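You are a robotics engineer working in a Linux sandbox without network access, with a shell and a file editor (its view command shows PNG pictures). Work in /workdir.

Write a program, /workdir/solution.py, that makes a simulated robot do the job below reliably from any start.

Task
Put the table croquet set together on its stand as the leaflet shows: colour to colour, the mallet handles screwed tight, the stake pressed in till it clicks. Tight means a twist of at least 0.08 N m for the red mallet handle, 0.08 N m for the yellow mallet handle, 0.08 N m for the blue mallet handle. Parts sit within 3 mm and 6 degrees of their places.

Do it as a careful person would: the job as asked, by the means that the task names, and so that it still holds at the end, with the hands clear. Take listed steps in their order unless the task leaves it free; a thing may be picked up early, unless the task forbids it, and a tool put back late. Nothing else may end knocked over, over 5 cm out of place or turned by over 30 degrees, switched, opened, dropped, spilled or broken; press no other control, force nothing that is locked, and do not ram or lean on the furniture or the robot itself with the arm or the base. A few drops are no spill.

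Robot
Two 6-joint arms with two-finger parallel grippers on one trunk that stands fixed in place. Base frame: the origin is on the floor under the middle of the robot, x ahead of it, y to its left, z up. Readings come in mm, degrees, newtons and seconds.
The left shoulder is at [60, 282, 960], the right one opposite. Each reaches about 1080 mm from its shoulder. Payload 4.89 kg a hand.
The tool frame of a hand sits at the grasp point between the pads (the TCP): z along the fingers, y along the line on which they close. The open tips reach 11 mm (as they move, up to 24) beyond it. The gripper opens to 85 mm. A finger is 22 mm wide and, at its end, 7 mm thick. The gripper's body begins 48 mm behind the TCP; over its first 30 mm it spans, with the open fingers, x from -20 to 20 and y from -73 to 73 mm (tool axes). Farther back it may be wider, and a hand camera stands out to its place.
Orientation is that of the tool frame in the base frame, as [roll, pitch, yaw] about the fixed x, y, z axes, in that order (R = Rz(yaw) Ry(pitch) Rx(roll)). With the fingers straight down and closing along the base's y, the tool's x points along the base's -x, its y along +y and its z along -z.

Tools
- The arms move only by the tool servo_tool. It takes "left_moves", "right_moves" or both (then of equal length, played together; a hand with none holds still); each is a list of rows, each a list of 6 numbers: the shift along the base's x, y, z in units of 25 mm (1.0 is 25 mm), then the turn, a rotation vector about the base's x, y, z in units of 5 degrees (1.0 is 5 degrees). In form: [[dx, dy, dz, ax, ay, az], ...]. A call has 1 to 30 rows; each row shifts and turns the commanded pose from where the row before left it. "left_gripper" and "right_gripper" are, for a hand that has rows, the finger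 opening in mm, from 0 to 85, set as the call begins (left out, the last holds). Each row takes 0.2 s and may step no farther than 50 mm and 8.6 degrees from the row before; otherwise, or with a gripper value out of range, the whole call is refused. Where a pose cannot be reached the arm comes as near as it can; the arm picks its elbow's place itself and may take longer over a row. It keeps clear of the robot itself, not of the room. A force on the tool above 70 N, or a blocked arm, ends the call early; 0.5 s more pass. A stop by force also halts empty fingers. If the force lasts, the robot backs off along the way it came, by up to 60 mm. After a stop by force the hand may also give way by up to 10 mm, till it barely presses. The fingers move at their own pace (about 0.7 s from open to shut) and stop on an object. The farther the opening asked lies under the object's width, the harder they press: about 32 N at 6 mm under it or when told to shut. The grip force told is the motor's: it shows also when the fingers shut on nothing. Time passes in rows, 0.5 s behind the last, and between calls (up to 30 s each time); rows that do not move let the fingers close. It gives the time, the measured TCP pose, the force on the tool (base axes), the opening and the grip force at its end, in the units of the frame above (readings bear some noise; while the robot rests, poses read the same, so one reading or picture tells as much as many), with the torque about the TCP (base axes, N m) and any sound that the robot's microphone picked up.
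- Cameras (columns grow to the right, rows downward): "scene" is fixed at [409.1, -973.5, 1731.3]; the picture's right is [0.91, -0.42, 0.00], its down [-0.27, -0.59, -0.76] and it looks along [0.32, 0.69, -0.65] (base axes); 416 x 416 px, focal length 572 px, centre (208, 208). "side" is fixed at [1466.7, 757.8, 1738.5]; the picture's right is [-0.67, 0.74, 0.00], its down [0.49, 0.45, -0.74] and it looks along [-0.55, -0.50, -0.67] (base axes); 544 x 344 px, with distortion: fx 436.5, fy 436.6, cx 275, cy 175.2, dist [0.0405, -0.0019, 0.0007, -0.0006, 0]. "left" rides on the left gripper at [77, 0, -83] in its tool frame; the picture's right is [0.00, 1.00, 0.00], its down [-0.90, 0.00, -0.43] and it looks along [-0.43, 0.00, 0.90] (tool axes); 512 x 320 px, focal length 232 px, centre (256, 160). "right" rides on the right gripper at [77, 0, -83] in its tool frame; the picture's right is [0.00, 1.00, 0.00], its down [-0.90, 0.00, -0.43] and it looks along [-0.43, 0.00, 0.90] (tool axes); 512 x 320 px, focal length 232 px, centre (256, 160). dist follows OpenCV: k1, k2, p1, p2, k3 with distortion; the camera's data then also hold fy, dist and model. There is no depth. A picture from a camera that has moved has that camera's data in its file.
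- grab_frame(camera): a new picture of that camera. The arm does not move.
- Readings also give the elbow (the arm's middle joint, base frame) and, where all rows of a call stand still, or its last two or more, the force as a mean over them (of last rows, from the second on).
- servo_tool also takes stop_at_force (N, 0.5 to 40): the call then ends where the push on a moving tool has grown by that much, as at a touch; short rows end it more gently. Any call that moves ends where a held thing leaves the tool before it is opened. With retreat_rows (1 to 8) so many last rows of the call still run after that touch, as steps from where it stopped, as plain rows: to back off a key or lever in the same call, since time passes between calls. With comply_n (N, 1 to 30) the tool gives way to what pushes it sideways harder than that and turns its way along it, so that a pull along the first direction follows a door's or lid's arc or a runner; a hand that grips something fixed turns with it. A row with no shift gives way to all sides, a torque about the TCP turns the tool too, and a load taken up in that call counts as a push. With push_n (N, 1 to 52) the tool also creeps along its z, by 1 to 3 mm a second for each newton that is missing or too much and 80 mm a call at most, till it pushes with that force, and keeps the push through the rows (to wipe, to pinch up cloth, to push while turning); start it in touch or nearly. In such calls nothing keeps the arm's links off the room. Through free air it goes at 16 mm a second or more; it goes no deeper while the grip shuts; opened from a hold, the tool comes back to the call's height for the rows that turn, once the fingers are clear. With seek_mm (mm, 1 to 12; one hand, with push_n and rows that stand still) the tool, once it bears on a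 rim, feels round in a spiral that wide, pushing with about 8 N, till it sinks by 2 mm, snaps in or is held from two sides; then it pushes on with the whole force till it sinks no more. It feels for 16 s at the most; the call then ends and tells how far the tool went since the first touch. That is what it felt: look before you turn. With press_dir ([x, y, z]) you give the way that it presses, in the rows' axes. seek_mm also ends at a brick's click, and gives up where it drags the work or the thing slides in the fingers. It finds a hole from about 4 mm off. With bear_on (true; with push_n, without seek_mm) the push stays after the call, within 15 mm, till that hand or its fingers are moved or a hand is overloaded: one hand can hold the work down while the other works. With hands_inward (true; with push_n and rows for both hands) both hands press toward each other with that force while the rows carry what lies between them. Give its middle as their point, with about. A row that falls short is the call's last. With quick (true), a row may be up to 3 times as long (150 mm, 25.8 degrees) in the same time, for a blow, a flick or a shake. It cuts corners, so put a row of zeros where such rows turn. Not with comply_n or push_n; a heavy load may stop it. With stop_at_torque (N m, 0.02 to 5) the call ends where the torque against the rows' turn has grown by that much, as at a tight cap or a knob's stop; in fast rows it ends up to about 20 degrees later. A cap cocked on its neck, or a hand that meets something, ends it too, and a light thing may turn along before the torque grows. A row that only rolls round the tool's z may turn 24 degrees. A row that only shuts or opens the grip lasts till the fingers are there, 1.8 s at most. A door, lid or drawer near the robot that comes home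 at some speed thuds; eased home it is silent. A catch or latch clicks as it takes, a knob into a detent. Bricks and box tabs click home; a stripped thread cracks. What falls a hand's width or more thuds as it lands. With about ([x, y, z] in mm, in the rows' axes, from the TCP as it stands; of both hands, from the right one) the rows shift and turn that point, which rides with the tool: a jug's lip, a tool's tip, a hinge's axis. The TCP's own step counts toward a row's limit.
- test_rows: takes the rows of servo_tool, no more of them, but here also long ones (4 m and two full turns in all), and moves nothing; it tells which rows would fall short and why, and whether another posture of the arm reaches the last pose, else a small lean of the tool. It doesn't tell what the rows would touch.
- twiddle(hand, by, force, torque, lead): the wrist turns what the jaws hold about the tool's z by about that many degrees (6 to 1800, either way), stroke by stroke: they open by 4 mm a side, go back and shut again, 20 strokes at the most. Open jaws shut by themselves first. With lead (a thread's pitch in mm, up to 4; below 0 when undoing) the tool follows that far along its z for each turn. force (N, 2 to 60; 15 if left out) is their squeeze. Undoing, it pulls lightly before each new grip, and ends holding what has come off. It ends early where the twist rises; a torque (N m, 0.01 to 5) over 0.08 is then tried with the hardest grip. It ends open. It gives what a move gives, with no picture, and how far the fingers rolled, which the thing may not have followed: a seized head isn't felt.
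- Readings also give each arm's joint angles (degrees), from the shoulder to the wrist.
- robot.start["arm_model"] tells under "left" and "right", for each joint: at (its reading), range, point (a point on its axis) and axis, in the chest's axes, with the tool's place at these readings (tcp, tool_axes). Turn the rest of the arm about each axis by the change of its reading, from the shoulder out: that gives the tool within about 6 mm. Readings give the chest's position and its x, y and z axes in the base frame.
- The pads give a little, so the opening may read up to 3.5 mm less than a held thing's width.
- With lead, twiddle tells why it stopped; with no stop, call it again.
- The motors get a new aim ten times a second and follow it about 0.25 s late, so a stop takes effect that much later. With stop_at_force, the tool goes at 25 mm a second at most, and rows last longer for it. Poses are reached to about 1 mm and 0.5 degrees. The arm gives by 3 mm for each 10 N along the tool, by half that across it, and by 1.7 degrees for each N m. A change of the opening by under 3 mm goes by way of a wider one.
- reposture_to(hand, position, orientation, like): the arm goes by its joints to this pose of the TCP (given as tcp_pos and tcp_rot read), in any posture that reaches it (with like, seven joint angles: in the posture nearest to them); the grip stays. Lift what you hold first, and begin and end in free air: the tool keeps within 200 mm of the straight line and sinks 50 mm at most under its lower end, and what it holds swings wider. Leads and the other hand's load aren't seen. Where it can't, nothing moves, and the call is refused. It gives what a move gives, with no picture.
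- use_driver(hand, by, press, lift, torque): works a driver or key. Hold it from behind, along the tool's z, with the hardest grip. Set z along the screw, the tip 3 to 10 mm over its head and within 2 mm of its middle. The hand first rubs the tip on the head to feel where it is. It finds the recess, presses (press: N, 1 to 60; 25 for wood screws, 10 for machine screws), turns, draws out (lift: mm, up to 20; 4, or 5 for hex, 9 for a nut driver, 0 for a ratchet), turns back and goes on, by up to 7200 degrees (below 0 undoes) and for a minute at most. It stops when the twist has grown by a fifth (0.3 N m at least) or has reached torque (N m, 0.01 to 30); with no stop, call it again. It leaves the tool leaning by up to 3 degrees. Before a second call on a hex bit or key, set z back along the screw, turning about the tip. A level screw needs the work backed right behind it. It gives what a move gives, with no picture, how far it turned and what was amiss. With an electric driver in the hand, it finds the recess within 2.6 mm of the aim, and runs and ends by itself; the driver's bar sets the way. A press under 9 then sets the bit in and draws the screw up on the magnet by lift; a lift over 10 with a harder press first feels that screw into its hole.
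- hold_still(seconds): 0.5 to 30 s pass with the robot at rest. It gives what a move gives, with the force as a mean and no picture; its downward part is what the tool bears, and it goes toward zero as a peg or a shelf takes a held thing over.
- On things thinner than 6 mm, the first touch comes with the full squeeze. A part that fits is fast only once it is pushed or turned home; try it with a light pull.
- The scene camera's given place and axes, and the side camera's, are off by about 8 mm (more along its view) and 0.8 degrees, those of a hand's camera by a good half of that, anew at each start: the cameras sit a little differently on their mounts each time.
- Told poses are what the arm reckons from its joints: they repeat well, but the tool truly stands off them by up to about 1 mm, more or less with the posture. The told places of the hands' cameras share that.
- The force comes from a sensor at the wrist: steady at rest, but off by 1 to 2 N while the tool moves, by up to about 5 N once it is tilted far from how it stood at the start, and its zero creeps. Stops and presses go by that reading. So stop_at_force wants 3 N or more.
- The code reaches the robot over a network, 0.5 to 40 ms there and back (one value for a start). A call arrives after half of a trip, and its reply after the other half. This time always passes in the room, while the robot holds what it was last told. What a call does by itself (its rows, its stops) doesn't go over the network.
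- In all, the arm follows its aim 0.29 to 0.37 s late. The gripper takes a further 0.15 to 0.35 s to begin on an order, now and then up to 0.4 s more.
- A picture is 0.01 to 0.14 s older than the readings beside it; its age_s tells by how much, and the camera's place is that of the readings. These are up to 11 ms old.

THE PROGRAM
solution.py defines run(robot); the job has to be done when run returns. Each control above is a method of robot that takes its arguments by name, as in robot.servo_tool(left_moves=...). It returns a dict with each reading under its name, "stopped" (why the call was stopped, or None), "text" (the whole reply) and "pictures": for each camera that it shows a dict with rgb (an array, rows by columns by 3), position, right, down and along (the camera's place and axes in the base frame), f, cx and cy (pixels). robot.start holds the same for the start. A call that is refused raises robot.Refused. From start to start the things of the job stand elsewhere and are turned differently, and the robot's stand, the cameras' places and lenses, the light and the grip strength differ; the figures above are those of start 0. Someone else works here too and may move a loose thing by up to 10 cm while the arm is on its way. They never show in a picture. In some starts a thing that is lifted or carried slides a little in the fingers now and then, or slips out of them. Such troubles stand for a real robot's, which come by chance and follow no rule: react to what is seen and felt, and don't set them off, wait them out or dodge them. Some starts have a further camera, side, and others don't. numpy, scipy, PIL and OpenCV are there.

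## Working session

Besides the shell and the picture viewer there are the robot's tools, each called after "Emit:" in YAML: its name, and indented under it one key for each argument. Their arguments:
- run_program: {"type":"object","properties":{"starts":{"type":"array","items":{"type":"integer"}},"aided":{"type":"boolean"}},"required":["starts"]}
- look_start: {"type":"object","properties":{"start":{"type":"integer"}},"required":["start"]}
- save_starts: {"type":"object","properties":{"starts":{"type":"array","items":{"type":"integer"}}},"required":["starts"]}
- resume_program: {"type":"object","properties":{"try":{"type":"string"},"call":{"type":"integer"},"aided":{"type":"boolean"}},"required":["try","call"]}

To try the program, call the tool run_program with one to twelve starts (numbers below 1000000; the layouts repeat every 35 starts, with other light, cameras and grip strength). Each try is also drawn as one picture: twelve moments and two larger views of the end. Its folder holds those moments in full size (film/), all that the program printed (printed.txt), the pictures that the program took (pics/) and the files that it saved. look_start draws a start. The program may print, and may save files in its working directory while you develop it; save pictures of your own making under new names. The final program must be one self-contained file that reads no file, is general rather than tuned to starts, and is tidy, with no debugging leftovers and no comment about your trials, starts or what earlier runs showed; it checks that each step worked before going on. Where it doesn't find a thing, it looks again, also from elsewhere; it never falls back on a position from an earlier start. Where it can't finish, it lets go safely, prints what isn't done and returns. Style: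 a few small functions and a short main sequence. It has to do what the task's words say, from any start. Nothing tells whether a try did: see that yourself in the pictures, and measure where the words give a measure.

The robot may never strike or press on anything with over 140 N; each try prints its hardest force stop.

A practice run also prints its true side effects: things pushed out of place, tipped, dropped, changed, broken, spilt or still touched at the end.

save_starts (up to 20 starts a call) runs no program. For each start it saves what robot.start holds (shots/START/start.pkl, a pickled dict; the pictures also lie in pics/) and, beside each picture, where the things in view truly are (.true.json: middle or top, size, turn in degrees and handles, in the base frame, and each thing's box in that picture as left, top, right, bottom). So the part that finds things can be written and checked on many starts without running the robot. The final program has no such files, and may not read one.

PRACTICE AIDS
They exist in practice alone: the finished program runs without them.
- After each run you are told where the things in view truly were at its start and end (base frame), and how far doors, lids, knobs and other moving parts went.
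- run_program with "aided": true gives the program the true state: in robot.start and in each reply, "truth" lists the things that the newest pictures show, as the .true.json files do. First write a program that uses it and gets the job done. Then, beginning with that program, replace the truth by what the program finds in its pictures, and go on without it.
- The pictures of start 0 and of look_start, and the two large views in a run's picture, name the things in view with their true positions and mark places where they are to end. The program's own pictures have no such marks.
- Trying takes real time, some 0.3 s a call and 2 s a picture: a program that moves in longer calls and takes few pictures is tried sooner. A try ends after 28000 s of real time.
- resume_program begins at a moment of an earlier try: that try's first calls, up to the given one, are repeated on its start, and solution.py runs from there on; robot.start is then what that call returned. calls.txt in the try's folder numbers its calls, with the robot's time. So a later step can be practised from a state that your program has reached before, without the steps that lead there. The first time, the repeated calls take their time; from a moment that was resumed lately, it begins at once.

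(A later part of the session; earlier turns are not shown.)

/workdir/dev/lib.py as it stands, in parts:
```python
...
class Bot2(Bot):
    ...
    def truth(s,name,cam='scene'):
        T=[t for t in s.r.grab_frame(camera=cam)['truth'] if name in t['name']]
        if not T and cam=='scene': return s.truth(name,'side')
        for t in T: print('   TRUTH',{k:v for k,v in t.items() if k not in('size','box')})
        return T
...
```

```bash
cd /workdir/dev/src; wc -l *; cat a_geometry.py
```

```text
  192 a_geometry.py
  190 b_vision.py
  242 c_motion.py
  624 total
"""Put the table croquet set together on its stand, in the order of the leaflet.

Lengths are in mm and angles in degrees. A pose is a 4 x 4 matrix in the base frame.
Things are found by fitting the outlines of their shapes to the hand cameras' pictures.
"""
import itertools
from dataclasses import dataclass

import cv2
import numpy as np
from numpy.linalg import inv, norm
from scipy.spatial.transform import Rotation

TABLE = 740.0
WORK_AREA = np.array([[570, -680], [1090, 680]])
LEAFLET_X = 1075.0
COLOURS = ("red", "yellow", "blue")


class Trouble(Exception):
    """A step did not work out."""


# ------------------------------------------------------------------ geometry

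def shift(x=0.0, y=0.0, z=0.0):
    pose = np.eye(4)
    pose[:3, 3] = x, y, z
    return pose


def turn(x=0.0, y=0.0, z=0.0):
    pose = np.eye(4)
    pose[:3, :3] = cv2.Rodrigues(np.radians([x, y, z], dtype=float))[0]
    return pose


def carried(pose, points):
    """Points of a body's own frame, with the body at a pose (or at each of many)."""
    return points @ pose[..., :3, :3].swapaxes(-1, -2) + pose[..., None, :3, 3]


def step(start, end):
    """The shift and the rotation vector from one pose to another."""
    rotation = Rotation.from_matrix(end[:3, :3] @ start[:3, :3].T)
    return end[:3, 3] - start[:3, 3], rotation.as_rotvec(degrees=True)


def angle(a, b):
    """The angle between unit vectors."""
    return np.degrees(np.arccos(np.clip((a * b).sum(-1), -1, 1)))


def spins(count):
    return np.array([turn(z=360 * i / count) for i in range(count)])


def lathe(*profile):
    """Points on a body that is round about z, from pairs of radius and height."""
    return np.vstack([carried(spins(32), np.array([[r, 0, z]]))[:, 0] for r, z in profile])


def slab(a, b, corner, *heights):
    """Points on a rectangle with round corners and half sides a and b, at some heights."""
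    arc = np.radians([0, 30, 60, 90])
    return np.array([[i * (a - corner + corner * np.cos(t)), j * (b - corner + corner * np.sin(t)), z]
                     for i in (-1, 1) for j in (-1, 1) for t in arc for z in heights])


def beads(blocks):
    """Spheres (x, y, z, radius) that fill blocks given as middle and half sides."""
    spheres = []
    for block in blocks:
        radius = min(block[3:])
        lines = [c + np.linspace(radius - h, h - radius, 1 + int(np.ceil(2 * (h - radius) / max(radius, 6))))
                 for c, h in zip(block[:3], block[3:])]
        spheres += [(*point, radius) for point in itertools.product(*lines)]
    return np.array(spheres)


UP = np.array([0, 0, 1.0])
DOWN = turn(y=180)


# ------------------------------------------------------------------ the parts

@dataclass(eq=False)
class Part:
    name: str
    kind: str
    pieces: list        # convex shapes as (points, paint)
    probes: list        # (point, paint) for the coarse search, which starts from the first
    blocks: list        # middle and half sides, for keeping clear
    rests: list         # ways it may lie: (attitude, height of the first probe, yaws to try)
    twins: np.ndarray   # turns that leave it the same
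    grips: list         # (tool pose in its frame, width, cost)
    seat: np.ndarray = None     # its place in the stand's frame
    pose: np.ndarray = None     # where it was last seen
    done: bool = False
    width: float = 0.0          # between the fingers, when held

    @property
    def middle(self):
        return np.array(self.blocks[0][:3], float)


def grips(height, yaw, width, backs, cost=0):
    """Holds on a point of the z axis; a positive lean brings the camera on top."""
    return [(shift(z=height) @ turn(z=yaw) @ DOWN @ turn(y=lean) @ shift(z=-back), width, cost + 2 * i)
            for lean in range(-30, 91, 15) for i, back in enumerate(backs)]


def make_stand():
    base = np.vstack([slab(135, 77.5, 2, 1, 18.5), slab(133.5, 76, 1, 20)])
    pieces, probes = [(base, "wood")], [((0, 34, 27), "yellow")]
    blocks, holds = [(0, 0, 10, 135, 77.5, 10), (0, -58, 28, 131, 5, 8)], []
    for u, colour in zip((-88, 0, 88), COLOURS):
        pieces += [(slab(37.8, 17.8, 0.1, 20, 29.3) + (u, 50, 0), colour),
                   (lathe((12.7, 20), (12.7, 24)) + (u, -6, 0), colour)]
        probes += [((u + i, v, 27), colour) for i, v in ((-25, 34), (25, 34), (-25, 66), (25, 66), (-10, -6), (10, -6))]
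        probes += [((u + i, -30, 20), "wood") for i in (-30, 30)]
        blocks += [(u, 50, 24.7, 37.8, 17.8, 4.7)]
        holds += [(shift(u, 50) @ hold, width, cost + abs(u) / 20) for hold, width, cost in grips(24, 0, 35.6, (21, 26))]
    holds += [(shift(y=50) @ turn(z=180) @ shift(y=-50) @ hold, width, cost) for hold, width, cost in holds]
    return Part("stand", "stand", pieces, probes, blocks, [(np.eye(4), TABLE + 27, 90)], spins(1), holds)


def make_head(colour, u):
    body = carried(turn(y=90), np.vstack([slab(13, 13, 5, -30, 30), slab(11, 11, 4, -33, 33)]))
    probes = [((x, y, 3), colour) for x, y in ((0, 0), (0, -9), (0, 9), (-16, -7), (-16, 7), (16, -7), (16, 7), (-30, 0), (30, 0))]
    rests = [(np.eye(4), TABLE + 19, 24), (np.eye(4), TABLE + 36, 24), (turn(y=90), TABLE + 36, 12)]
    holds = grips(0, 0, 26, (20, 24)) + grips(0, 90, 66, (13, 17, 21), cost=12)
    return Part(f"{colour} mallet head", "head", [(body, colour), (lathe((5.3, 13)), "hole")], probes,
                [(0, 0, 0, 33, 13, 13)], rests, spins(2), holds, shift(u, 50, 33))


def make_ball(colour, u):
    body = lathe(*[(16.1 * np.cos(t), 16.1 * np.sin(t)) for t in np.radians(np.arange(-85, 86, 10))])
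    probes = [((0, 0, 0), colour)] + [(point, colour) for point in lathe((11, 0))[::4]]
    rests = [(np.eye(4), TABLE + 19, 1), (np.eye(4), TABLE + 38, 1)]
    twins = np.array([spin @ turn(y=lean) for spin in spins(12) for lean in (0, 15, 30, -15, -30)])
    return Part(f"{colour} ball", "ball", [(body, colour)], probes, [(0, 0, 0, 16, 16, 16)], rests, twins,
                [(DOWN @ shift(z=-back), 32, back - 13) for back in (13, 18)], shift(u, -6, 38))


def make_handle(colour, u):
    pieces = [(lathe((6.5, 142), (8, 145), (8, 199), (6, 202)), colour),
              (lathe((6, 18), (6, 140)), "pale"), (lathe((7.5, 12), (7.5, 15)), "pale")]
    probes = [((0, 0, z), colour) for z in (172, 147, 155, 163, 181, 189, 197)] + [((0, 0, z), "pale") for z in (130, 105, 80)]
    rests = [(np.eye(4), TABLE + 180, 1), (np.eye(4), TABLE + 212, 1), (turn(y=90), TABLE + 12, 72), (turn(y=90), TABLE + 35, 72)]
    return Part(f"{colour} mallet handle", "handle", pieces, probes, [(0, 0, 101, 8, 8, 101)], rests, spins(24),
                grips(178, 0, 16, (10, 18, 22, 26)), shift(u, 50, 43))


def make_hoop(number, u):
    leg = lathe((0.5, 0), (1.5, 1), (1.5, 60))
    bar = carried(shift(z=66.5) @ turn(y=90), lathe((1.5, -14), (1.5, 14)))
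    pieces = [(leg + (21, 0, 0), "white"), (leg - (21, 0, 0), "white"), (bar, "white")]
    probes = [((x, 0, 66.5), "white") for x in (0, -13, 13)] + [((x, 0, z), "white") for x in (-21, 21) for z in (56, 44, 32, 20)]
    rests = [(np.eye(4), TABLE + 74.5, 48), (turn(x=90), TABLE + 5, 48), (turn(x=90), TABLE + 25, 48)]
    return Part(f"hoop {number}", "hoop", pieces, probes, [(0, 0, 34, 22.5, 1.5, 34)], rests, spins(2),
                grips(54, 90, 45, (15, 21, 25, 28)), shift(u, -58, 20))


def make_stake():
    stripes = (("yellow", 79.5), ("blue", 66.5), ("red", 92.5))
    pieces = [(lathe((7, z - 4.5), (7, z + 4.5)), colour) for colour, z in stripes]
    pieces += [(lathe((7, 15), (7, 99), (3, 108)), "pale")]
    probes = [((0, 0, z), colour) for colour, z in stripes] + [((0, 0, 45), "pale")]
    rests = [(np.eye(4), TABLE + 88.5, 1), (np.eye(4), TABLE + 102, 1), (turn(y=90), TABLE + 11, 36), (turn(y=90), TABLE + 30, 36)]
    return Part("stake", "stake", pieces, probes, [(0, 0, 54, 7, 7, 54)], rests, spins(24),
                grips(86, 0, 14, (12, 19, 23, 27)), shift(0, -58, 22))


def make_parts():
    """The parts, in the order of the leaflet's steps."""
    parts = [make(colour, u) for make in (make_head, make_ball, make_handle) for colour, u in zip(COLOURS, (-88, 0, 88))]
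    return parts + [make_hoop(i + 1, u) for i, u in enumerate((-105, -47, 47, 105))] + [make_stake()]


def finger_blocks(opening):
    """Both fingers in the tool frame; their tips swing forward as they close."""
    tip = 24.3 - 57 * (1 - np.sqrt(1 - (opening / 114 - 0.105) ** 2))
    inner = opening / 2
    return [block for s in (-1, 1) for block in (
        (0, s * (inner + 3.6), tip - 19, 11, 3.6, 19),
        (0, s * (inner + 7), tip - 29, 11, 7, 14),
        (0, s * (inner + 14), tip - 57, 14, 14, 14))]


HAND_BLOCKS = [(0, 0, -70, 22, 62, 22), (0, 0, -150, 42, 42, 70), (52, 0, -108, 30, 14, 14), (82, 0, -93, 27, 27, 27)]
```

```bash
cd /workdir/dev/src; cat b_vision.py
```

```text
# ------------------------------------------------------------------ seeing

def ramp(value, width):
    return np.clip(0.5 + value / width, 0, 1).astype(np.float32)


def sample(image, pixels):
    flat = pixels.reshape(-1, 2).astype(np.float32)
    rows = np.vstack([flat, np.zeros((-len(flat) % 512, 2), np.float32)]).reshape(-1, 512, 2)
    values = cv2.remap(image, rows, None, cv2.INTER_LINEAR, borderMode=cv2.BORDER_REPLICATE)
    return values.reshape(-1, *image.shape[2:])[:len(flat)].reshape(pixels.shape[:-1] + image.shape[2:])


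def table_grid(pitch):
    """Points on the table top, as rows along x and columns along y."""
    x, y = np.meshgrid(*[np.arange(low, high, pitch) for low, high in WORK_AREA.T], indexing="ij")
    return np.stack([x, y, np.full(x.shape, TABLE)], -1)


class View:
    """A picture of a hand camera, with a map for each paint."""

    def __init__(self, picture, tool, opening, mount, tint=None):
        self.rgb = cv2.GaussianBlur(picture["rgb"].astype(np.float32), (0, 0), 0.6)
        self.focal, self.centre = picture["f"], np.array([picture["cx"], picture["cy"]]) - 0.5
        told = shift(*picture["position"])
        told[:3, :3] = Rotation.from_matrix(np.array([picture["right"], picture["down"], picture["along"]]).T).as_matrix()
        self.camera, self.tool = told @ mount, tool
        self.open = np.zeros(self.rgb.shape[:2], np.float32)
        self.open[3:-3, 3:-3] = 1
        for block in finger_blocks(opening) + [(0, 0, -60, 20, 70, 12)]:
            self.hide(carried(tool, slab(*block[3:5], 0.1, -block[5], block[5]) + block[:3]))
        light = np.log(self.rgb + 4)
        hue = light[..., :2] - light[..., 1:]
        self.tint = self.table_tint(hue) if tint is None else tint
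        a, b = np.moveaxis(hue - self.tint, -1, 0)
        ridge = cv2.morphologyEx(light[..., 2], cv2.MORPH_TOPHAT, np.ones((11, 11), np.uint8))
        ridge -= 0.03 * cv2.medianBlur(np.uint8(100 * ridge.clip(0, 2)), 21)  # a speckled floor has no wires
        pit = cv2.morphologyEx(np.log(self.rgb.max(2) + 4), cv2.MORPH_BLACKHAT, np.ones((29, 29), np.uint8))
        self.paint = {
            "red": ramp(a - 0.5 * b - 0.5, 0.3),
            "yellow": ramp(b - 0.7 * a - 0.5, 0.3) * ramp(0.5 - a, 0.2),
            "blue": ramp(-0.25 - b - 0.5 * a, 0.3),
            "wood": ramp(a - 0.07, 0.15),
            "table": ramp(0.06 - a, 0.1) * ramp(b - 0.05, 0.1) * ramp(light[..., 1] - 3.9, 0.3),
            "pale": ramp(b - 0.3 - 0.3 * a, 0.15) * ramp(0.85 - b, 0.2) * ramp(a - 0.08, 0.1),
            "white": ramp(ridge - 0.08, 0.2) * ramp(0.25 - abs(b - 0.05), 0.15) * ramp(0.2 - abs(a), 0.15),
            "hole": ramp(pit - 0.3, 0.3)}

    def table_tint(self, hue):
        """The camera's colour cast, from the green table top."""
        pixels = self.project(table_grid(10).reshape(-1, 3))
        hues = sample(hue, pixels[sample(self.open, pixels) > 0.9])
        green = hues[abs(hues[:, 0] - np.percentile(hues[:, 0], 25)) < 0.05]
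        return np.median(green, 0) - (-0.05, 0.18)

    def project(self, points, camera=None):
        camera = self.camera if camera is None else camera
        local = (points - camera[:3, 3]) @ camera[:3, :3]
        return self.centre + self.focal * local[..., :2] / np.maximum(local[..., 2:], 5)

    def hide(self, points):
        """Leave out the part of the picture that a convex shape covers."""
        cv2.fillConvexPoly(self.open, cv2.convexHull(np.int32(self.project(points).round())), 0)

    def spots(self, paint, height):
        """Points at a height over the work area that show a paint."""
        rows, columns = np.nonzero(self.paint[paint] * self.open > 0.55)
        rays = np.c_[(np.c_[columns, rows] - self.centre) / self.focal, np.ones(len(rows))] @ self.camera[:3, :3].T
        rays = rays[rays[:, 2] < -0.1]
        points = self.camera[:3, 3] + rays * (height - self.camera[2, 3]) / rays[:, 2:]
        return points[((points[:, :2] > WORK_AREA[0]) & (points[:, :2] < WORK_AREA[1])).all(1)]

    def edges(self, part, pose, camera, reach):
        """Points of a part's outlines with their normals, and how far out the picture has an edge (or nan)."""
        found = []
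        offsets = np.arange(-reach - 2, reach + 2.1, 0.5)
        for points, paint in part.pieces:
            if paint == "hole" and pose[:3, 2] @ (camera[:3, 3] - pose[:3, 3]) < 40:
                continue
            points, normals = outline(points, self.project(carried(pose, points), camera))
            pixels = self.project(carried(pose, points), camera)
            seen = sample(self.open, pixels + 2 * normals) * sample(self.open, pixels) > 0.9
            if not seen.any():
                continue
            points, normals, pixels = points[seen], normals[seen], pixels[seen]
            across = pixels[:, None] + offsets[:, None] * normals[:, None]
            inside, colour = sample(self.paint[paint], across), sample(self.rgb, across)
            slope = norm(colour[:, 5:-3] - colour[:, 3:-5], axis=2)
            gate = np.maximum(inside[:, :-8], inside[:, 2:-6]) * (1 - 0.7 * inside[:, 8:])
            peak = (slope >= np.roll(slope, 1, 1)) & (slope > np.roll(slope, -1, 1)) & (slope > 5) & (gate > 0.25)
            peak[:, [0, -1]] = False
            merit = peak * gate * np.sqrt(slope) * np.exp(-0.5 * (offsets[4:-4] / reach) ** 2)
            best, each = merit.argmax(1).clip(1, slope.shape[1] - 2), np.arange(len(points))
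            before, at, after = (slope[each, best + i] for i in (-1, 0, 1))
            offset = offsets[4:-4][best] + 0.25 * (after - before) / np.maximum(2 * at - before - after, 1e-3)
            offset[merit.max(1) == 0] = np.nan
            found.append(np.c_[points, normals, (pixels * normals).sum(1) + offset, offset])
        return np.vstack(found) if found else np.zeros((0, 7))


def outline(points, pixels):
    """Evenly spread points on the outline of a convex shape, with its outward normals in the picture."""
    corners = cv2.convexHull(pixels.astype(np.float32), returnPoints=False).ravel()
    following = np.roll(corners, -1)
    sides = pixels[following] - pixels[corners]
    lengths = norm(sides, axis=1) + 1e-9
    starts = np.r_[0, np.cumsum(lengths)]
    along = np.linspace(0, starts[-1], int(np.clip(starts[-1] / 2.5, 8, 200)), endpoint=False)
    k = np.searchsorted(starts, along, "right") - 1
    share = ((along - starts[k]) / lengths[k])[:, None]
    return points[corners[k]] * (1 - share) + points[following[k]] * share, sides[k, ::-1] * (1, -1) / lengths[k, None]


def fit(views, part, pose, pivot, spread, reaches=(8, 4, 2, 2)):
    """Move a part about a pivot till its outlines lie on the pictures' edges.

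    spread holds the likely shifts and turns in the pivot's axes; six more free the camera's mount too.
    Gives the pose and the change of the mount."""
    spread = np.r_[spread, np.zeros(12 - len(spread))]
    free, local = np.eye(12)[spread > 0] * spread, inv(pivot) @ pose

    def unpack(x):
        x = x @ free
        return pivot @ shift(*x[:3]) @ turn(*x[3:6]) @ local, shift(*x[6:9]) @ turn(*x[9:])

    def misses(x):
        pose, mount = unpack(x)
        return np.concatenate([(view.project(carried(pose, e[:, :3]), view.camera @ mount) * e[:, 3:5]).sum(1) - e[:, 5]
                               for view, e in zip(views, edges)])

    x, unit = np.zeros(len(free)), np.eye(len(free))
    for reach in reaches:
        pose, mount = unpack(x)
        edges = [view.edges(part, pose, view.camera @ mount, reach) for view in views]
        edges = [e[np.isfinite(e[:, 6])] for e in edges]
        for _ in range(3):
            miss = misses(x)
            slopes = np.stack([(misses(x + 1e-3 * one) - miss) / 1e-3 for one in unit], 1)
            weighted = slopes.T / (1 + (miss / (0.25 * reach)) ** 2)
            x = x - np.linalg.solve(weighted @ slopes + unit, weighted @ miss + x)
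    return unpack(x)


def painted(views, part, poses):
    """For each pose, the share of a part's probes that show their paint."""
    total, count = np.zeros(len(poses)), np.zeros(len(poses))
    for view, (point, paint) in itertools.product(views, part.probes):
        pixels = view.project(carried(poses, np.array([point], float))[:, 0])
        seen = sample(view.open, pixels)
        total += seen * sample(cv2.dilate(view.paint[paint], np.ones((3, 3), np.uint8)), pixels)
        count += seen
    return total / np.maximum(count, 0.6 * len(part.probes))


def match(views, part, pose):
    """How well a part at a pose agrees with the pictures, from 0 to 1."""
    offsets = np.concatenate([view.edges(part, pose, view.camera, 2)[:, 6] for view in views])
    return np.nansum(np.exp(-0.5 * offsets ** 2)) / max(len(offsets), 12) * painted(views, part, pose[None])[0]


def refine(views, part, pose):
    """The pose of a free part, from a rough one."""
    pivot = shift(*carried(pose, np.array([part.probes[0][0]], float))[0])
    spread = {"stand": (8, 8, 0, 0, 0, 4), "ball": (8, 8, 5, 0, 0, 0)}.get(part.kind, (6, 6, 4, 4, 4, 8))
    return fit(views, part, pose, pivot, spread)[0]


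def guesses(views, part, count):
    """Rough poses at which a part's probes show their paints, the best first and apart from each other."""
    anchor, paint = part.probes[0]
    poses = []
    for attitude, height, yaws in part.rests:
        spots = np.vstack([view.spots(paint, height) for view in views])
        spots = spots[np.unique((spots[:, :2] / 3).round(), axis=0, return_index=True)[1]]
        spots = spots[::1 + len(spots) * yaws // 60000]
        turned = np.repeat((spins(yaws) @ attitude @ shift(*-np.array(anchor)))[None], len(spots), 0)
        turned[..., :3, 3] += spots[:, None]
        poses.append(turned.reshape(-1, 4, 4))
    poses = np.concatenate(poses)
    if not len(poses):
        return
    merit, middles = painted(views, part, poses), carried(poses, part.middle[None])[:, 0]
    for _ in range(count):
        best = merit.argmax()
        if merit[best] < 0.5:
            return
        yield poses[best]
        merit[norm(middles - middles[best], axis=1) < 14] = 0
```

```bash
cd /workdir/dev/src; cat c_motion.py
```

```text
# ------------------------------------------------------------------ moving

class Arm:
    """One arm with its hand and camera. Both arms share the latest readings."""

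    def __init__(self, robot, readings, side):
        self.robot, self.readings, self.side = robot, readings, side
        self.sign = 1 if side == "left" else -1
        self.base = np.array([60, 420 * self.sign, 960.0])
        self.home = shift(500, 440 * self.sign, 1090) @ DOWN
        self.mount, self.tint = np.eye(4), None
        self.load = None    # the part in the fingers and the tool's pose in its frame

    @property
    def pose(self):
        pose = shift(*self.readings[f"{self.side}_tcp_pos"])
        pose[:3, :3] = Rotation.from_euler("xyz", self.readings[f"{self.side}_tcp_rot"], degrees=True).as_matrix()
        return pose

    @property
    def opening(self):
        return self.readings[f"{self.side}_opening"]

    def call(self, control, **arguments):
        try:
            reply = getattr(self.robot, control)(**arguments)
        except self.robot.Refused as refusal:
            raise Trouble(f"{control} was refused: {refusal}") from None
        self.readings.update(reply)
        return reply

    def view(self):
        picture = self.call("grab_frame", camera=self.side)["pictures"][self.side]
        view = View(picture, self.pose, self.opening, self.mount, self.tint)
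        self.tint = view.tint
        return view

    def rows(self, rows, opening=None, **options):
        if opening is not None:
            options[f"{self.side}_gripper"] = float(np.clip(opening, 0, 85))
        return self.call("servo_tool", **{f"{self.side}_moves": [list(map(float, row)) for row in rows]}, **options)

    def grip(self, opening):
        self.rows([np.zeros(6)], opening)

    def follow(self, poses, opening=None, **options):
        """Pass through poses, a row for each. Gives the last reply."""
        for first in range(0, len(poses), 29):
            way = [self.pose, *poses[first:first + 29]]
            steps = [step(a, b) for a, b in zip(way, way[1:])]
            reply = self.rows([np.r_[d / 25, w / 5] for d, w in steps] + [np.zeros(6)], opening, **options)
            opening = None
            if self.load and self.opening < self.load[0].width - 8:
                self.load = None
                raise Trouble("it slipped out of the fingers")
            if reply["stopped"]:
                break
        return reply

    def line(self, goal, pace=20, **options):
        """Go straight to a pose, by rows of at most pace mm."""
        start = self.pose
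        d, w = step(start, goal)
        count = int(max(norm(d) / pace, norm(w) / 6)) + 1
        return self.follow([shift(*start[:3, 3] + d * s) @ turn(*w * s) @ shift(*-start[:3, 3]) @ start
                            for s in np.arange(1, count + 1) / count], **options)

    def settle(self, goal, within=0.6):
        """Go straight to a pose and take out what the arm is off by."""
        for _ in range(3):
            d, w = step(self.pose, goal)
            if norm(d) < within and norm(w) < 0.6:
                return
            self.line(goal)

    def wrist(self, poses):
        """For tool poses: the arm's heading and the axis across it, the wrist's middle and the wrist link's way."""
        middle = poses[:, :3, 3] - 242 * poses[:, :3, 2]
        x, y = (middle - self.base)[:, :2].T
        heading = np.arctan2(y, x) + self.sign * np.arcsin(133 / np.maximum(np.hypot(x, y), 134))
        across = np.c_[-np.sin(heading), np.cos(heading), np.zeros(len(poses))]
        link = np.cross(poses[:, :3, 2], across)
        return heading, across, middle, link / (norm(link, axis=1, keepdims=True) + 1e-9)

    def strain(self, poses):
        """How near tool poses are to the arm's limits: 0 is easy, 1 or more cannot be done."""
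        _, across, middle, link = self.wrist(poses)
        stretch = norm(middle - 100 * link + 133 * self.sign * across - self.base, axis=1)
        roll, sideways = angle(-poses[:, :3, 0], link), abs((poses[:, :3, 2] * across).sum(1))
        return np.max([(stretch - 770) / 40, (380 - stretch) / 60, (roll - 135) / 33, (sideways - 0.6) / 0.3], 0).clip(0)

    def links(self, poses):
        """Spheres along the wrist, the forearm and the upper arm, for each tool pose."""
        _, across, middle, link = self.wrist(poses)
        inward = -133 * self.sign * across
        bend = middle - 100 * link
        way = bend - inward - self.base
        stretch = norm(way, axis=1, keepdims=True)
        along = np.minimum((425 ** 2 - 392 ** 2 + stretch ** 2) / (2 * stretch), 425)
        elbow = self.base + (along * way + np.sqrt(425 ** 2 - along ** 2) * np.cross(way, across)) / stretch
        chain = ((middle, bend, 52), (bend, bend - inward, 52), (bend - inward, elbow, 50), (elbow + inward, self.base + inward, 65))
        return np.stack([np.c_[a + (b - a) * s, np.full(len(a), r)] for a, b, r in chain for s in np.linspace(0, 1, 5)], 1)

    def unfold(self, pose):
        """A pose as position, lean and yaw, the yaw such that it changes smoothly within the wrist's range."""
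        heading, _, _, link = self.wrist(pose[None])
        axis = np.cross(-UP, pose[:3, 2])
        lean = axis / (norm(axis) + 1e-9) * angle(-UP, pose[:3, 2])
        level = turn(*-lean) @ pose @ DOWN
        roll = np.arctan2(link[0] @ pose[:3, 1], -link[0] @ pose[:3, 0])
        near = np.degrees(heading[0] - roll)
        yaw = near + (np.degrees(np.arctan2(level[1, 0], level[0, 0])) - near + 180) % 360 - 180
        return np.r_[pose[:3, 3], lean[:2], yaw]


def fold(points):
    """The poses for rows of position, lean and yaw."""
    zero = np.zeros((len(points), 1))
    rotation = Rotation.from_rotvec(np.c_[points[:, 3:5], zero], degrees=True) * Rotation.from_euler("z", points[:, 5:], degrees=True)
    poses = np.tile(np.eye(4), (len(points), 1, 1))
    poses[:, :3, :3], poses[:, :3, 3] = rotation.as_matrix(), points[:, :3]
    return poses @ DOWN


def extent(change):
    """How many path samples a change of position, lean and yaw takes."""
    return np.maximum(norm(change[..., :3], axis=-1) / 12, norm(change[..., 3:], axis=-1) / 3.5)


def between(*points):
    """Path samples along straight lines through some points, without the first."""
    return np.vstack([np.linspace(a, b, int(extent(b - a)) + 2)[1:] for a, b in zip(points, points[1:])])


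class Bench:
    """The arms and what is known about the things on the table."""

    def __init__(self, robot):
        readings = dict(robot.start)
        self.left, self.right = self.arms = [Arm(robot, readings, side) for side in ("left", "right")]
        self.stand, self.parts = make_stand(), make_parts()
        self.room = None    # for each cell of the table, how far off the nearest thing or edge is
        self.random = np.random.default_rng(0)

    def other(self, arm):
        return self.left if arm is self.right else self.right

    def clearance(self, arm, poses, opening, ignore=(), floor=TABLE):
        """For tool poses, how far the arm and its load stay from everything else."""
        spheres = beads(finger_blocks(opening) + HAND_BLOCKS)
        if arm.load:
            part, hold = arm.load
            load = beads(part.blocks)
            spheres = np.vstack([spheres, np.c_[carried(inv(hold), load[:, :3]), load[:, 3]]])
            ignore = [*ignore, part]
        links = arm.links(poses)
        points = np.concatenate([carried(poses, spheres[:, :3]), links[..., :3]], 1)
        radii = np.r_[spheres[:, 3], links[0, :, 3]]
        gaps = np.minimum(points[..., 2] - floor, LEAFLET_X + 0.3 * (points[..., 2] - TABLE) - points[..., 0])
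        for thing in [self.stand, *self.parts]:
            if thing.pose is not None and thing not in ignore:
                local = carried(inv(thing.pose), points)
                for block in thing.blocks:
                    corner = min(*block[3:], {"stand": 1, "head": 4}.get(thing.kind, 16))
                    outside = (abs(local - block[:3]) - block[3:] + corner).clip(0)
                    gaps = np.minimum(gaps, np.sqrt((outside ** 2).sum(-1)) - corner)
        return (gaps - radii).min(1)

    def apart(self, arm, poses):
        """For tool poses, how far the two arms stay from each other."""
        def spheres(arm, poses):
            hand = np.concatenate([carried(poses, np.array([[15, 0, -50.0], [20, 0, -130]])), np.full((len(poses), 2, 1), 90)], 2)
            return np.concatenate([hand, arm.links(poses)], 1)
        mine, its = spheres(arm, poses)[:, :, None], spheres(self.other(arm), self.other(arm).pose[None])
        return (norm(mine[..., :3] - its[..., :3], axis=-1) - mine[..., 3] - its[..., 3]).min((1, 2))

    def route(self, arm, goal, opening):
        """Path samples to a pose that keep clear of everything: straight, over the top or round about."""
        start, end = arm.unfold(arm.pose), arm.unfold(goal)
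        ends = fold(np.array([start, end]))
        slack = self.clearance(arm, ends, opening, floor=TABLE + 25) - 1
        limit, spacing = max(1, arm.strain(ends).max() + 0.02), min(20, self.apart(arm, ends).min() - 5)

        def fine(points):
            poses = fold(points)
            need = np.min([slack[i] + 2 * extent(points - point) for i, point in enumerate((start, end))], 0).clip(max=14)
            good = (arm.strain(poses) < limit) & (self.apart(arm, poses) > spacing)
            if good.any():
                good[good] = self.clearance(arm, poses[good], opening, floor=TABLE + 25) >= need[good]
            return good

        if fine(between(start, end)).all():
            return between(start, end)
        for scale in (0.4, 0.7, 1, 1.5):
            vias = np.repeat([[start, end]], 80, 0)
            vias[..., :3] += scale * self.random.normal((-30, 0, 90), (70, 70, 50), (80, 2, 3))
            vias[..., 3:] += self.random.random((80, 2, 1)) ** 2 * (vias[:, ::-1, 3:] - vias[..., 3:])
            vias = vias[fine(vias.reshape(-1, 6)).reshape(-1, 2).all(1)]
            for via in sorted(vias, key=lambda via: extent(np.diff([start, *via, end], axis=0)).sum())[:25]:
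                path = between(start, *via, end)
                if fine(path[::4]).all() and fine(path).all():
                    return path
        raise Trouble("there is no clear way for the arm")

    def travel(self, arm, goal, opening=None):
        """Take a hand to a pose through free air, the other arm out of the way."""
        if norm(goal[:3, 3] - arm.home[:3, 3]) > 1 and self.apart(arm, fold(between(arm.unfold(arm.pose), arm.unfold(goal)))).min() < 100:
            self.park(self.other(arm))
        if opening is not None and opening < arm.opening - 3:
            arm.grip(opening)
        path = self.route(arm, goal, max(arm.opening, opening or 0))
        reply = arm.follow(fold(path)[::-2][::-1], opening if opening and opening > arm.opening + 3 else None)
        if reply["stopped"] or norm(step(arm.pose, goal)[0]) > 10:
            raise Trouble(f"the {arm.side} arm did not get there ({reply['stopped']})")

    def park(self, arm):
        if norm(step(arm.pose, arm.home)[0]) > 10:
            self.travel(arm, arm.home)

    def viewpoint(self, arm, point, distance, yaw=0):
        """A clear pose from which the camera sees a point, near to a distance and to a yaw from the arm's heading."""
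        heading = np.degrees(np.arctan2(*(point - arm.base)[1::-1]))
        options = np.array(list(itertools.product(range(-150, 151, 15), (0, 40, 80, 130), (0, 15, 30), (0, 50, 100))))
        poses = np.array([shift(*point) @ turn(z=heading) @ shift(-back) @ turn(y=-lean) @ turn(z=roll) @ DOWN
                          @ shift(0.33 * (distance + far) - 77, 0, 83 - 0.94 * (distance + far))
                          for roll, far, lean, back in options])
        strain = arm.strain(poses)
        cost = abs(options - (yaw, 0, 0, 0)) @ (0.1, 0.04, 0.15, 0.05) + 3 * strain + 100 * (strain > 0.9)
        best = np.argsort(cost)[:120]
        clear = self.clearance(arm, poses[best], arm.opening, floor=TABLE + 25) > 18
        if cost[best[clear.argmax()]] > 100 or not clear.any():
            raise Trouble("there is no place to look from")
        return poses[best[clear.argmax()]]

    def look(self, arm, point, distance, yaw=0):
        self.travel(arm, self.viewpoint(arm, point, distance, yaw))
        return arm.view()

    def nearest_arm(self, point):
        return min(self.arms, key=lambda arm: norm(point - arm.base))
```

```bash
cd /workdir/dev; cat t_vis.py truth.py t_arm.py mont.py; ls /workdir /workdir/runs /workdir/shots | head -100
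```

```text
import sys,time,pickle
import numpy as np
np.set_printoptions(suppress=True,precision=2,linewidth=200)
exec(open('/workdir/dev/src/a_geometry.py').read()+open('/workdir/dev/src/b_vision.py').read())
from truth import truth,start
from mont import mont
def tool_of(S,h):
    T=shift(*S[h+'_tcp_pos']); T[:3,:3]=Rotation.from_euler('xyz',S[h+'_tcp_rot'],degrees=True).as_matrix(); return T
def logview(p,mount=np.eye(4),tint=None):
    T=shift(*p['p']); T[:3,:3]=p['R']; return View(p,T,p['opening'],mount,tint)
def draw(v,items,scale=2):
    im=v.rgb*(0.55+0.45*v.open[...,None]); im[...,2]+=40*(1-v.open)
    im=cv2.resize(im.clip(0,255).astype(np.uint8),None,fx=scale,fy=scale,interpolation=cv2.INTER_CUBIC)
    for part,pose in items:
        for P,_ in part.pieces:
            h=cv2.convexHull(v.project(carried(pose,P)).astype(np.float32)); cv2.polylines(im,[np.int32(((h+.5)*scale-.5)*16)],True,(255,0,255),1,cv2.LINE_AA,4)
    return im
def paints(v):
    P=v.paint; im=np.zeros(v.rgb.shape)
    for k,c in dict(table=(0,70,0),wood=(60,30,0),pale=(200,140,100),red=(255,0,0),yellow=(255,255,0),blue=(0,60,255),white=(255,255,255)).items():
        m=P[k][...,None]; im=im*(1-m)+m*c
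    return im.astype(np.uint8)
if __name__=='__main__':
    A=pickle.load(open('/workdir/runs/018_start76/log.pkl','rb'));B=pickle.load(open('/workdir/runs/016_start76/log.pkl','rb'));D=pickle.load(open('/workdir/runs/007_start6/log.pkl','rb'))
    S=start(1)
    V=[View(S['pictures']['right'],tool_of(S,'right'),85,np.eye(4)),logview(B[8]),logview(D[12]),logview(A[0])]
    print([v.tint for v in V])
    mont([x for v in V for x in (draw(v,[],1),paints(v))],'/workdir/v/a.png',2,1.25)
import json,glob,pickle
def truth(s):
    d={}
    for f in sorted(glob.glob(f'/workdir/shots/{s%35}/pics/*.true.json')):
        for t in json.load(open(f))['things']:
            d[(t['name'],tuple(t['centre']))]=t
    return [t for k,t in sorted(d.items())]
def start(s): return pickle.load(open(f'/workdir/shots/{s}/start.pkl','rb'))
import sys,time,pickle
import numpy as np
np.set_printoptions(suppress=True,precision=2,linewidth=200)
exec(''.join(open('/workdir/dev/src/'+f).read() for f in('a_geometry.py','b_vision.py','c_motion.py')))
from truth import start
class R: pass
for s in (0,5,9):
    r=R(); r.start=start(s); b=Bench(r)
    for a in b.arms:
        P=a.pose[None]; h,ac,m,l=a.wrist(P); u=a.unfold(a.pose)
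        print(a.side,np.degrees(h),r.start[a.side+'_joint angles'],'elbow',a.links(P)[0,14],r.start[a.side+'_elbow'],u,abs(fold(u[None])[0]-a.pose).max().round(4))
a=b.right
for y in (-170,-100,100,170):
    T=shift(700,-420+133,900)@turn(y=-30)@turn(z=y)@DOWN; print(y,a.unfold(T),a.strain(T[None]))
t=time.time(); p=b.viewpoint(a,np.array([861,96,760.]),260,60); print(p,time.time()-t); t=time.time(); print(len(b.route(a,p,85)),time.time()-t, len(beads(finger_blocks(20)+HAND_BLOCKS)))
import sys
from PIL import Image, ImageDraw
def mont(files,out,cols=2,scale=1.5,rot=False,crop=None):
    ims=[]
    for f in files:
        im=Image.open(f).convert('RGB') if isinstance(f,str) else Image.fromarray(f)
        if crop: im=im.crop(crop)
        if rot: im=im.rotate(180)
        im=im.resize((int(im.width*scale),int(im.height*scale)),Image.LANCZOS)
        if isinstance(f,str): ImageDraw.Draw(im).text((3,3),f.split('/')[-1],fill=(255,255,0))
        ims.append(im)
    w=max(i.width for i in ims); h=max(i.height for i in ims)
    W=Image.new('RGB',(w*cols,h*((len(ims)+cols-1)//cols)))
    for k,im in enumerate(ims): W.paste(im,((k%cols)*w,(k//cols)*h))
    W.save(out)
if __name__=='__main__':
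    mont(sys.argv[4:],sys.argv[1],int(sys.argv[2]),float(sys.argv[3]))
/workdir:
dev
pics
runs
shots
solution.py
start0
v

/workdir/runs:
002_start1
004_start0
005_start0
006_start35
007_start6
008_start6
009_start6
010_start41
011_start41
012_start41
013_start41
014_start41
015_start76
016_start76
017_start76
018_start76
019_start41

/workdir/shots:
0
1
10
11
12
13
14
15
16
17
18
19
2
20
21
22
23
24
25
26
27
28
29
3
30
31
32
33
34
4
5
6
7
8
9
```

```bash
cd /workdir/dev; cat lib.py | head -150; python3 -c "
from truth import *
for t in truth(6): print({k:v for k,v in t.items() if k!='box'})
"; cat /workdir/solution.py | head -60
```

```text
import numpy as np, pickle
from scipy.spatial.transform import Rotation as Rot
DOWN=np.diag([-1.,1,-1])
def rot(ax,a): return Rot.from_euler(ax,a,degrees=True).as_matrix()
def ori(yaw=0,pitch=0,roll=0): return rot('z',yaw)@rot('y',pitch)@rot('x',roll)@DOWN
class Bot:
    def __init__(s,robot): s.r=robot; s.S=dict(robot.start); s.log=[]
    def pose(s,h): return np.array(s.S[h+'_tcp_pos']), Rot.from_euler('xyz',s.S[h+'_tcp_rot'],degrees=True).as_matrix()
    def call(s,name,**kw):
        r=getattr(s.r,name)(**kw); s.S.update(r); return r
    def extra(s,r):
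        return [l for l in r['text'].split('\n') if not l.startswith(('t:','left_','right_','chest','left joints','right joints'))]
    def go(s,h,p,R=None,step=40,grip=None,quiet=False,**kw):
        p0,R0=s.pose(h)
        if R is None: R=R0
        d=np.array(p)-p0; w=Rot.from_matrix(R@R0.T).as_rotvec(degrees=True)
        n=int(min(30,max(1,np.ceil(np.linalg.norm(d)/step),np.ceil(np.linalg.norm(w)/8))))
        if grip is not None: kw[h+'_gripper']=grip
        r=s.call('servo_tool',**{h+'_moves':[list(d/n/25)+list(w/n/5)]*n},**kw)
        if not quiet: s.show(h,r,np.round(p,1))
        return r
    def show(s,h,r,tag=''):
        print(h,tag,'->',r[h+'_tcp_pos'],r[h+'_tcp_rot'],'F',r[h+'_force'],'M',r[h+'_moment'],'o',r[h+'_opening'],r[h+'_finger_force'],r['stopped'],r['t'],s.extra(r))
    def grip(s,h,w,n=1):
        r=s.call('servo_tool',**{h+'_moves':[[0]*6]*n,h+'_gripper':w}); s.show(h,r,'grip%g'%w); return r
    def snap(s,h,tag=''):
        r=s.r.grab_frame(camera=h); pic=r['pictures'][h]
        if h in('left','right'):
            p,R=s.pose(h); pic=dict(pic,p=p,R=R,opening=s.S[h+'_opening'],q=s.S[h+'_joint angles'])
        pic=dict(pic,hand=h,tag=tag,truth=r.get('truth')); s.log.append(pic); return pic
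    def save(s): pickle.dump(s.log,open('log.pkl','wb'))
CAM_P=np.array([76.5,0,-83.3]); CAM_M=Rot.from_matrix([[0,1,0],[-.9025,0,-.4307],[-.4307,0,.9025]]).as_matrix()
class Bot2(Bot):
    def __init__(s,robot):
        super().__init__(robot); s.cmd={h:s.pose(h) for h in('left','right')}; s.T={}
    def go(s,h,p=None,R=None,step=40,grip=None,quiet=False,**kw):
        p0,R0=s.cmd[h]
        if R is None: R=R0
        if p is None: p=p0
        p=np.array(p,float); d=p-p0; w=Rot.from_matrix(R@R0.T).as_rotvec(degrees=True)
        n=int(min(30,max(1,np.ceil(np.linalg.norm(d)/step),np.ceil(np.linalg.norm(w)/8))))
        if grip is not None: kw[h+'_gripper']=grip
        r=s.call('servo_tool',**{h+'_moves':[list(d/n/25)+list(w/n/5)]*n},**kw)
        s.cmd[h]=(p,R)
        if r['stopped'] or 'out of reach' in r['text'] or 'push_n' in kw: s.sync(h)
        if not quiet: s.show(h,r,np.round(p,1))
        return r
    def sync(s,h): s.cmd[h]=s.pose(h)
    def up(s,h,dz,**kw): return s.go(h,s.cmd[h][0]+[0,0,dz],**kw)
    def snap(s,h,tag=''):
        pic=super().snap(h,tag)
        if h in s.cmd:
            R=np.array([pic['right'],pic['down'],pic['along']]).T@CAM_M
            pic['cmd']=s.cmd[h]
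            print('   snap',len(s.log)-1,tag,'cam in cmd frame',np.round(s.cmd[h][1].T@(pic['position']-s.cmd[h][0]),2),np.round(Rot.from_matrix(s.cmd[h][1].T@R).as_rotvec(degrees=True),2))
        return pic
    def truth(s,name,cam='scene'):
        T=[t for t in s.r.grab_frame(camera=cam)['truth'] if name in t['name']]
        if not T and cam=='scene': return s.truth(name,'side')
        for t in T: print('   TRUTH',{k:v for k,v in t.items() if k not in('size','box')})
        return T
    def show(s,h,r,tag=''):
        print(h[0],tag,'->',r[h+'_tcp_pos'],'F',r[h+'_force'],'M',r[h+'_moment'],'o',r[h+'_opening'],r[h+'_finger_force'],'t',r['t'],[x[:260] for x in s.extra(r)])
{'name': 'blue croquet ball', 'centre': [914.0, 349.0, 764.0], 'size': [32.0, 32.0, 32.0], 'yaw': -109.0, 'tilt': 0, 'foot_top_z': [748.0, 780.0]}
{'name': 'blue mallet handle', 'centre': [865.0, -310.0, 849.0], 'size': [16.0, 16.0, 202.0], 'yaw': -90.0, 'tilt': 0, 'foot_top_z': [748.0, 950.0]}
{'name': 'blue mallet head', 'centre': [681.0, 464.0, 758.0], 'size': [66.0, 26.0, 26.0], 'yaw': -101.0, 'tilt': 8, 'foot_top_z': [740.0, 776.0]}
{'name': 'croquet parts board', 'centre': [775.0, -340.0, 751.0], 'size': [240.0, 300.0, 23.0], 'yaw': -90.0, 'tilt': 0, 'foot_top_z': [740.0, 763.0]}
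{'name': 'croquet stand', 'centre': [697.0, -27.0, 758.0], 'size': [270.0, 155.0, 36.0], 'yaw': -71.0, 'tilt': 0, 'foot_top_z': [740.0, 776.0]}
{'name': 'red croquet ball', 'centre': [684.0, 169.0, 756.0], 'size': [32.0, 32.0, 32.0], 'yaw': -159.0, 'tilt': 0, 'foot_top_z': [740.0, 772.0]}
{'name': 'red mallet handle', 'centre': [865.0, -370.0, 849.0], 'size': [16.0, 16.0, 202.0], 'yaw': -90.0, 'tilt': 0, 'foot_top_z': [748.0, 950.0]}
{'name': 'red mallet head', 'centre': [888.0, 133.0, 753.0], 'size': [66.0, 26.0, 26.0], 'yaw': -46.0, 'tilt': 0, 'foot_top_z': [740.0, 766.0]}
{'name': 'striped stake', 'centre': [865.0, -430.0, 803.0], 'size': [14.0, 14.0, 108.0], 'yaw': -90.0, 'tilt': 0, 'foot_top_z': [749.0, 857.0]}
{'name': 'wire hoop', 'centre': [678.0, -395.0, 782.0], 'size': [45.0, 3.0, 68.0], 'yaw': -90.0, 'tilt': 2, 'foot_top_z': [748.0, 816.0]}
{'name': 'wire hoop', 'centre': [679.0, -285.0, 782.0], 'size': [45.0, 3.0, 68.0], 'yaw': -90.0, 'tilt': 2, 'foot_top_z': [748.0, 816.0]}
{'name': 'wire hoop', 'centre': [753.0, -395.0, 782.0], 'size': [45.0, 3.0, 68.0], 'yaw': -90.0, 'tilt': 2, 'foot_top_z': [748.0, 816.0]}
{'name': 'wire hoop', 'centre': [754.0, -285.0, 782.0], 'size': [45.0, 3.0, 68.0], 'yaw': -90.0, 'tilt': 2, 'foot_top_z': [748.0, 816.0]}
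{'name': 'yellow croquet ball', 'centre': [703.0, 304.0, 764.0], 'size': [32.0, 32.0, 32.0], 'yaw': -5.0, 'tilt': 0, 'foot_top_z': [748.0, 780.0]}
{'name': 'yellow mallet handle', 'centre': [865.0, -250.0, 849.0], 'size': [16.0, 16.0, 202.0], 'yaw': -90.0, 'tilt': 0, 'foot_top_z': [748.0, 950.0]}
{'name': 'yellow mallet head', 'centre': [864.0, 310.0, 761.0], 'size': [66.0, 26.0, 26.0], 'yaw': 86.0, 'tilt': 0, 'foot_top_z': [748.0, 774.0]}
import sys; sys.path.insert(0,'/workdir/dev')
from lib import *
def run(robot):
    b=Bot2(robot); h='right'
    def T():
        X=robot.grab_frame(camera='scene')['truth']
        print('     ',[(t['centre'],t['yaw'],t['tilt']) for t in X if t['name'] in('yellow mallet handle','yellow mallet head','croquet stand')])
    def probe(sg,n):
        b.grip(h,0); out=[]
        for i in range(n):
            r=b.call('servo_tool',right_moves=[[0,0,0,0,0,-sg*.4]]+[[0]*6]*2); out.append((round(r['right_tcp_rot'][2],1),r['right_moment'][2]))
        print(sg,out,b.extra(r)); T(); b.grip(h,24)
    T(); probe(-1,8)
    for tq in (.16,.16,.25,.4,.7):
        r=b.call('twiddle',hand=h,by=360,force=20,lead=3,torque=tq); print(tq,b.extra(r)); T()
        if tq==.16: probe(-1,8)
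```

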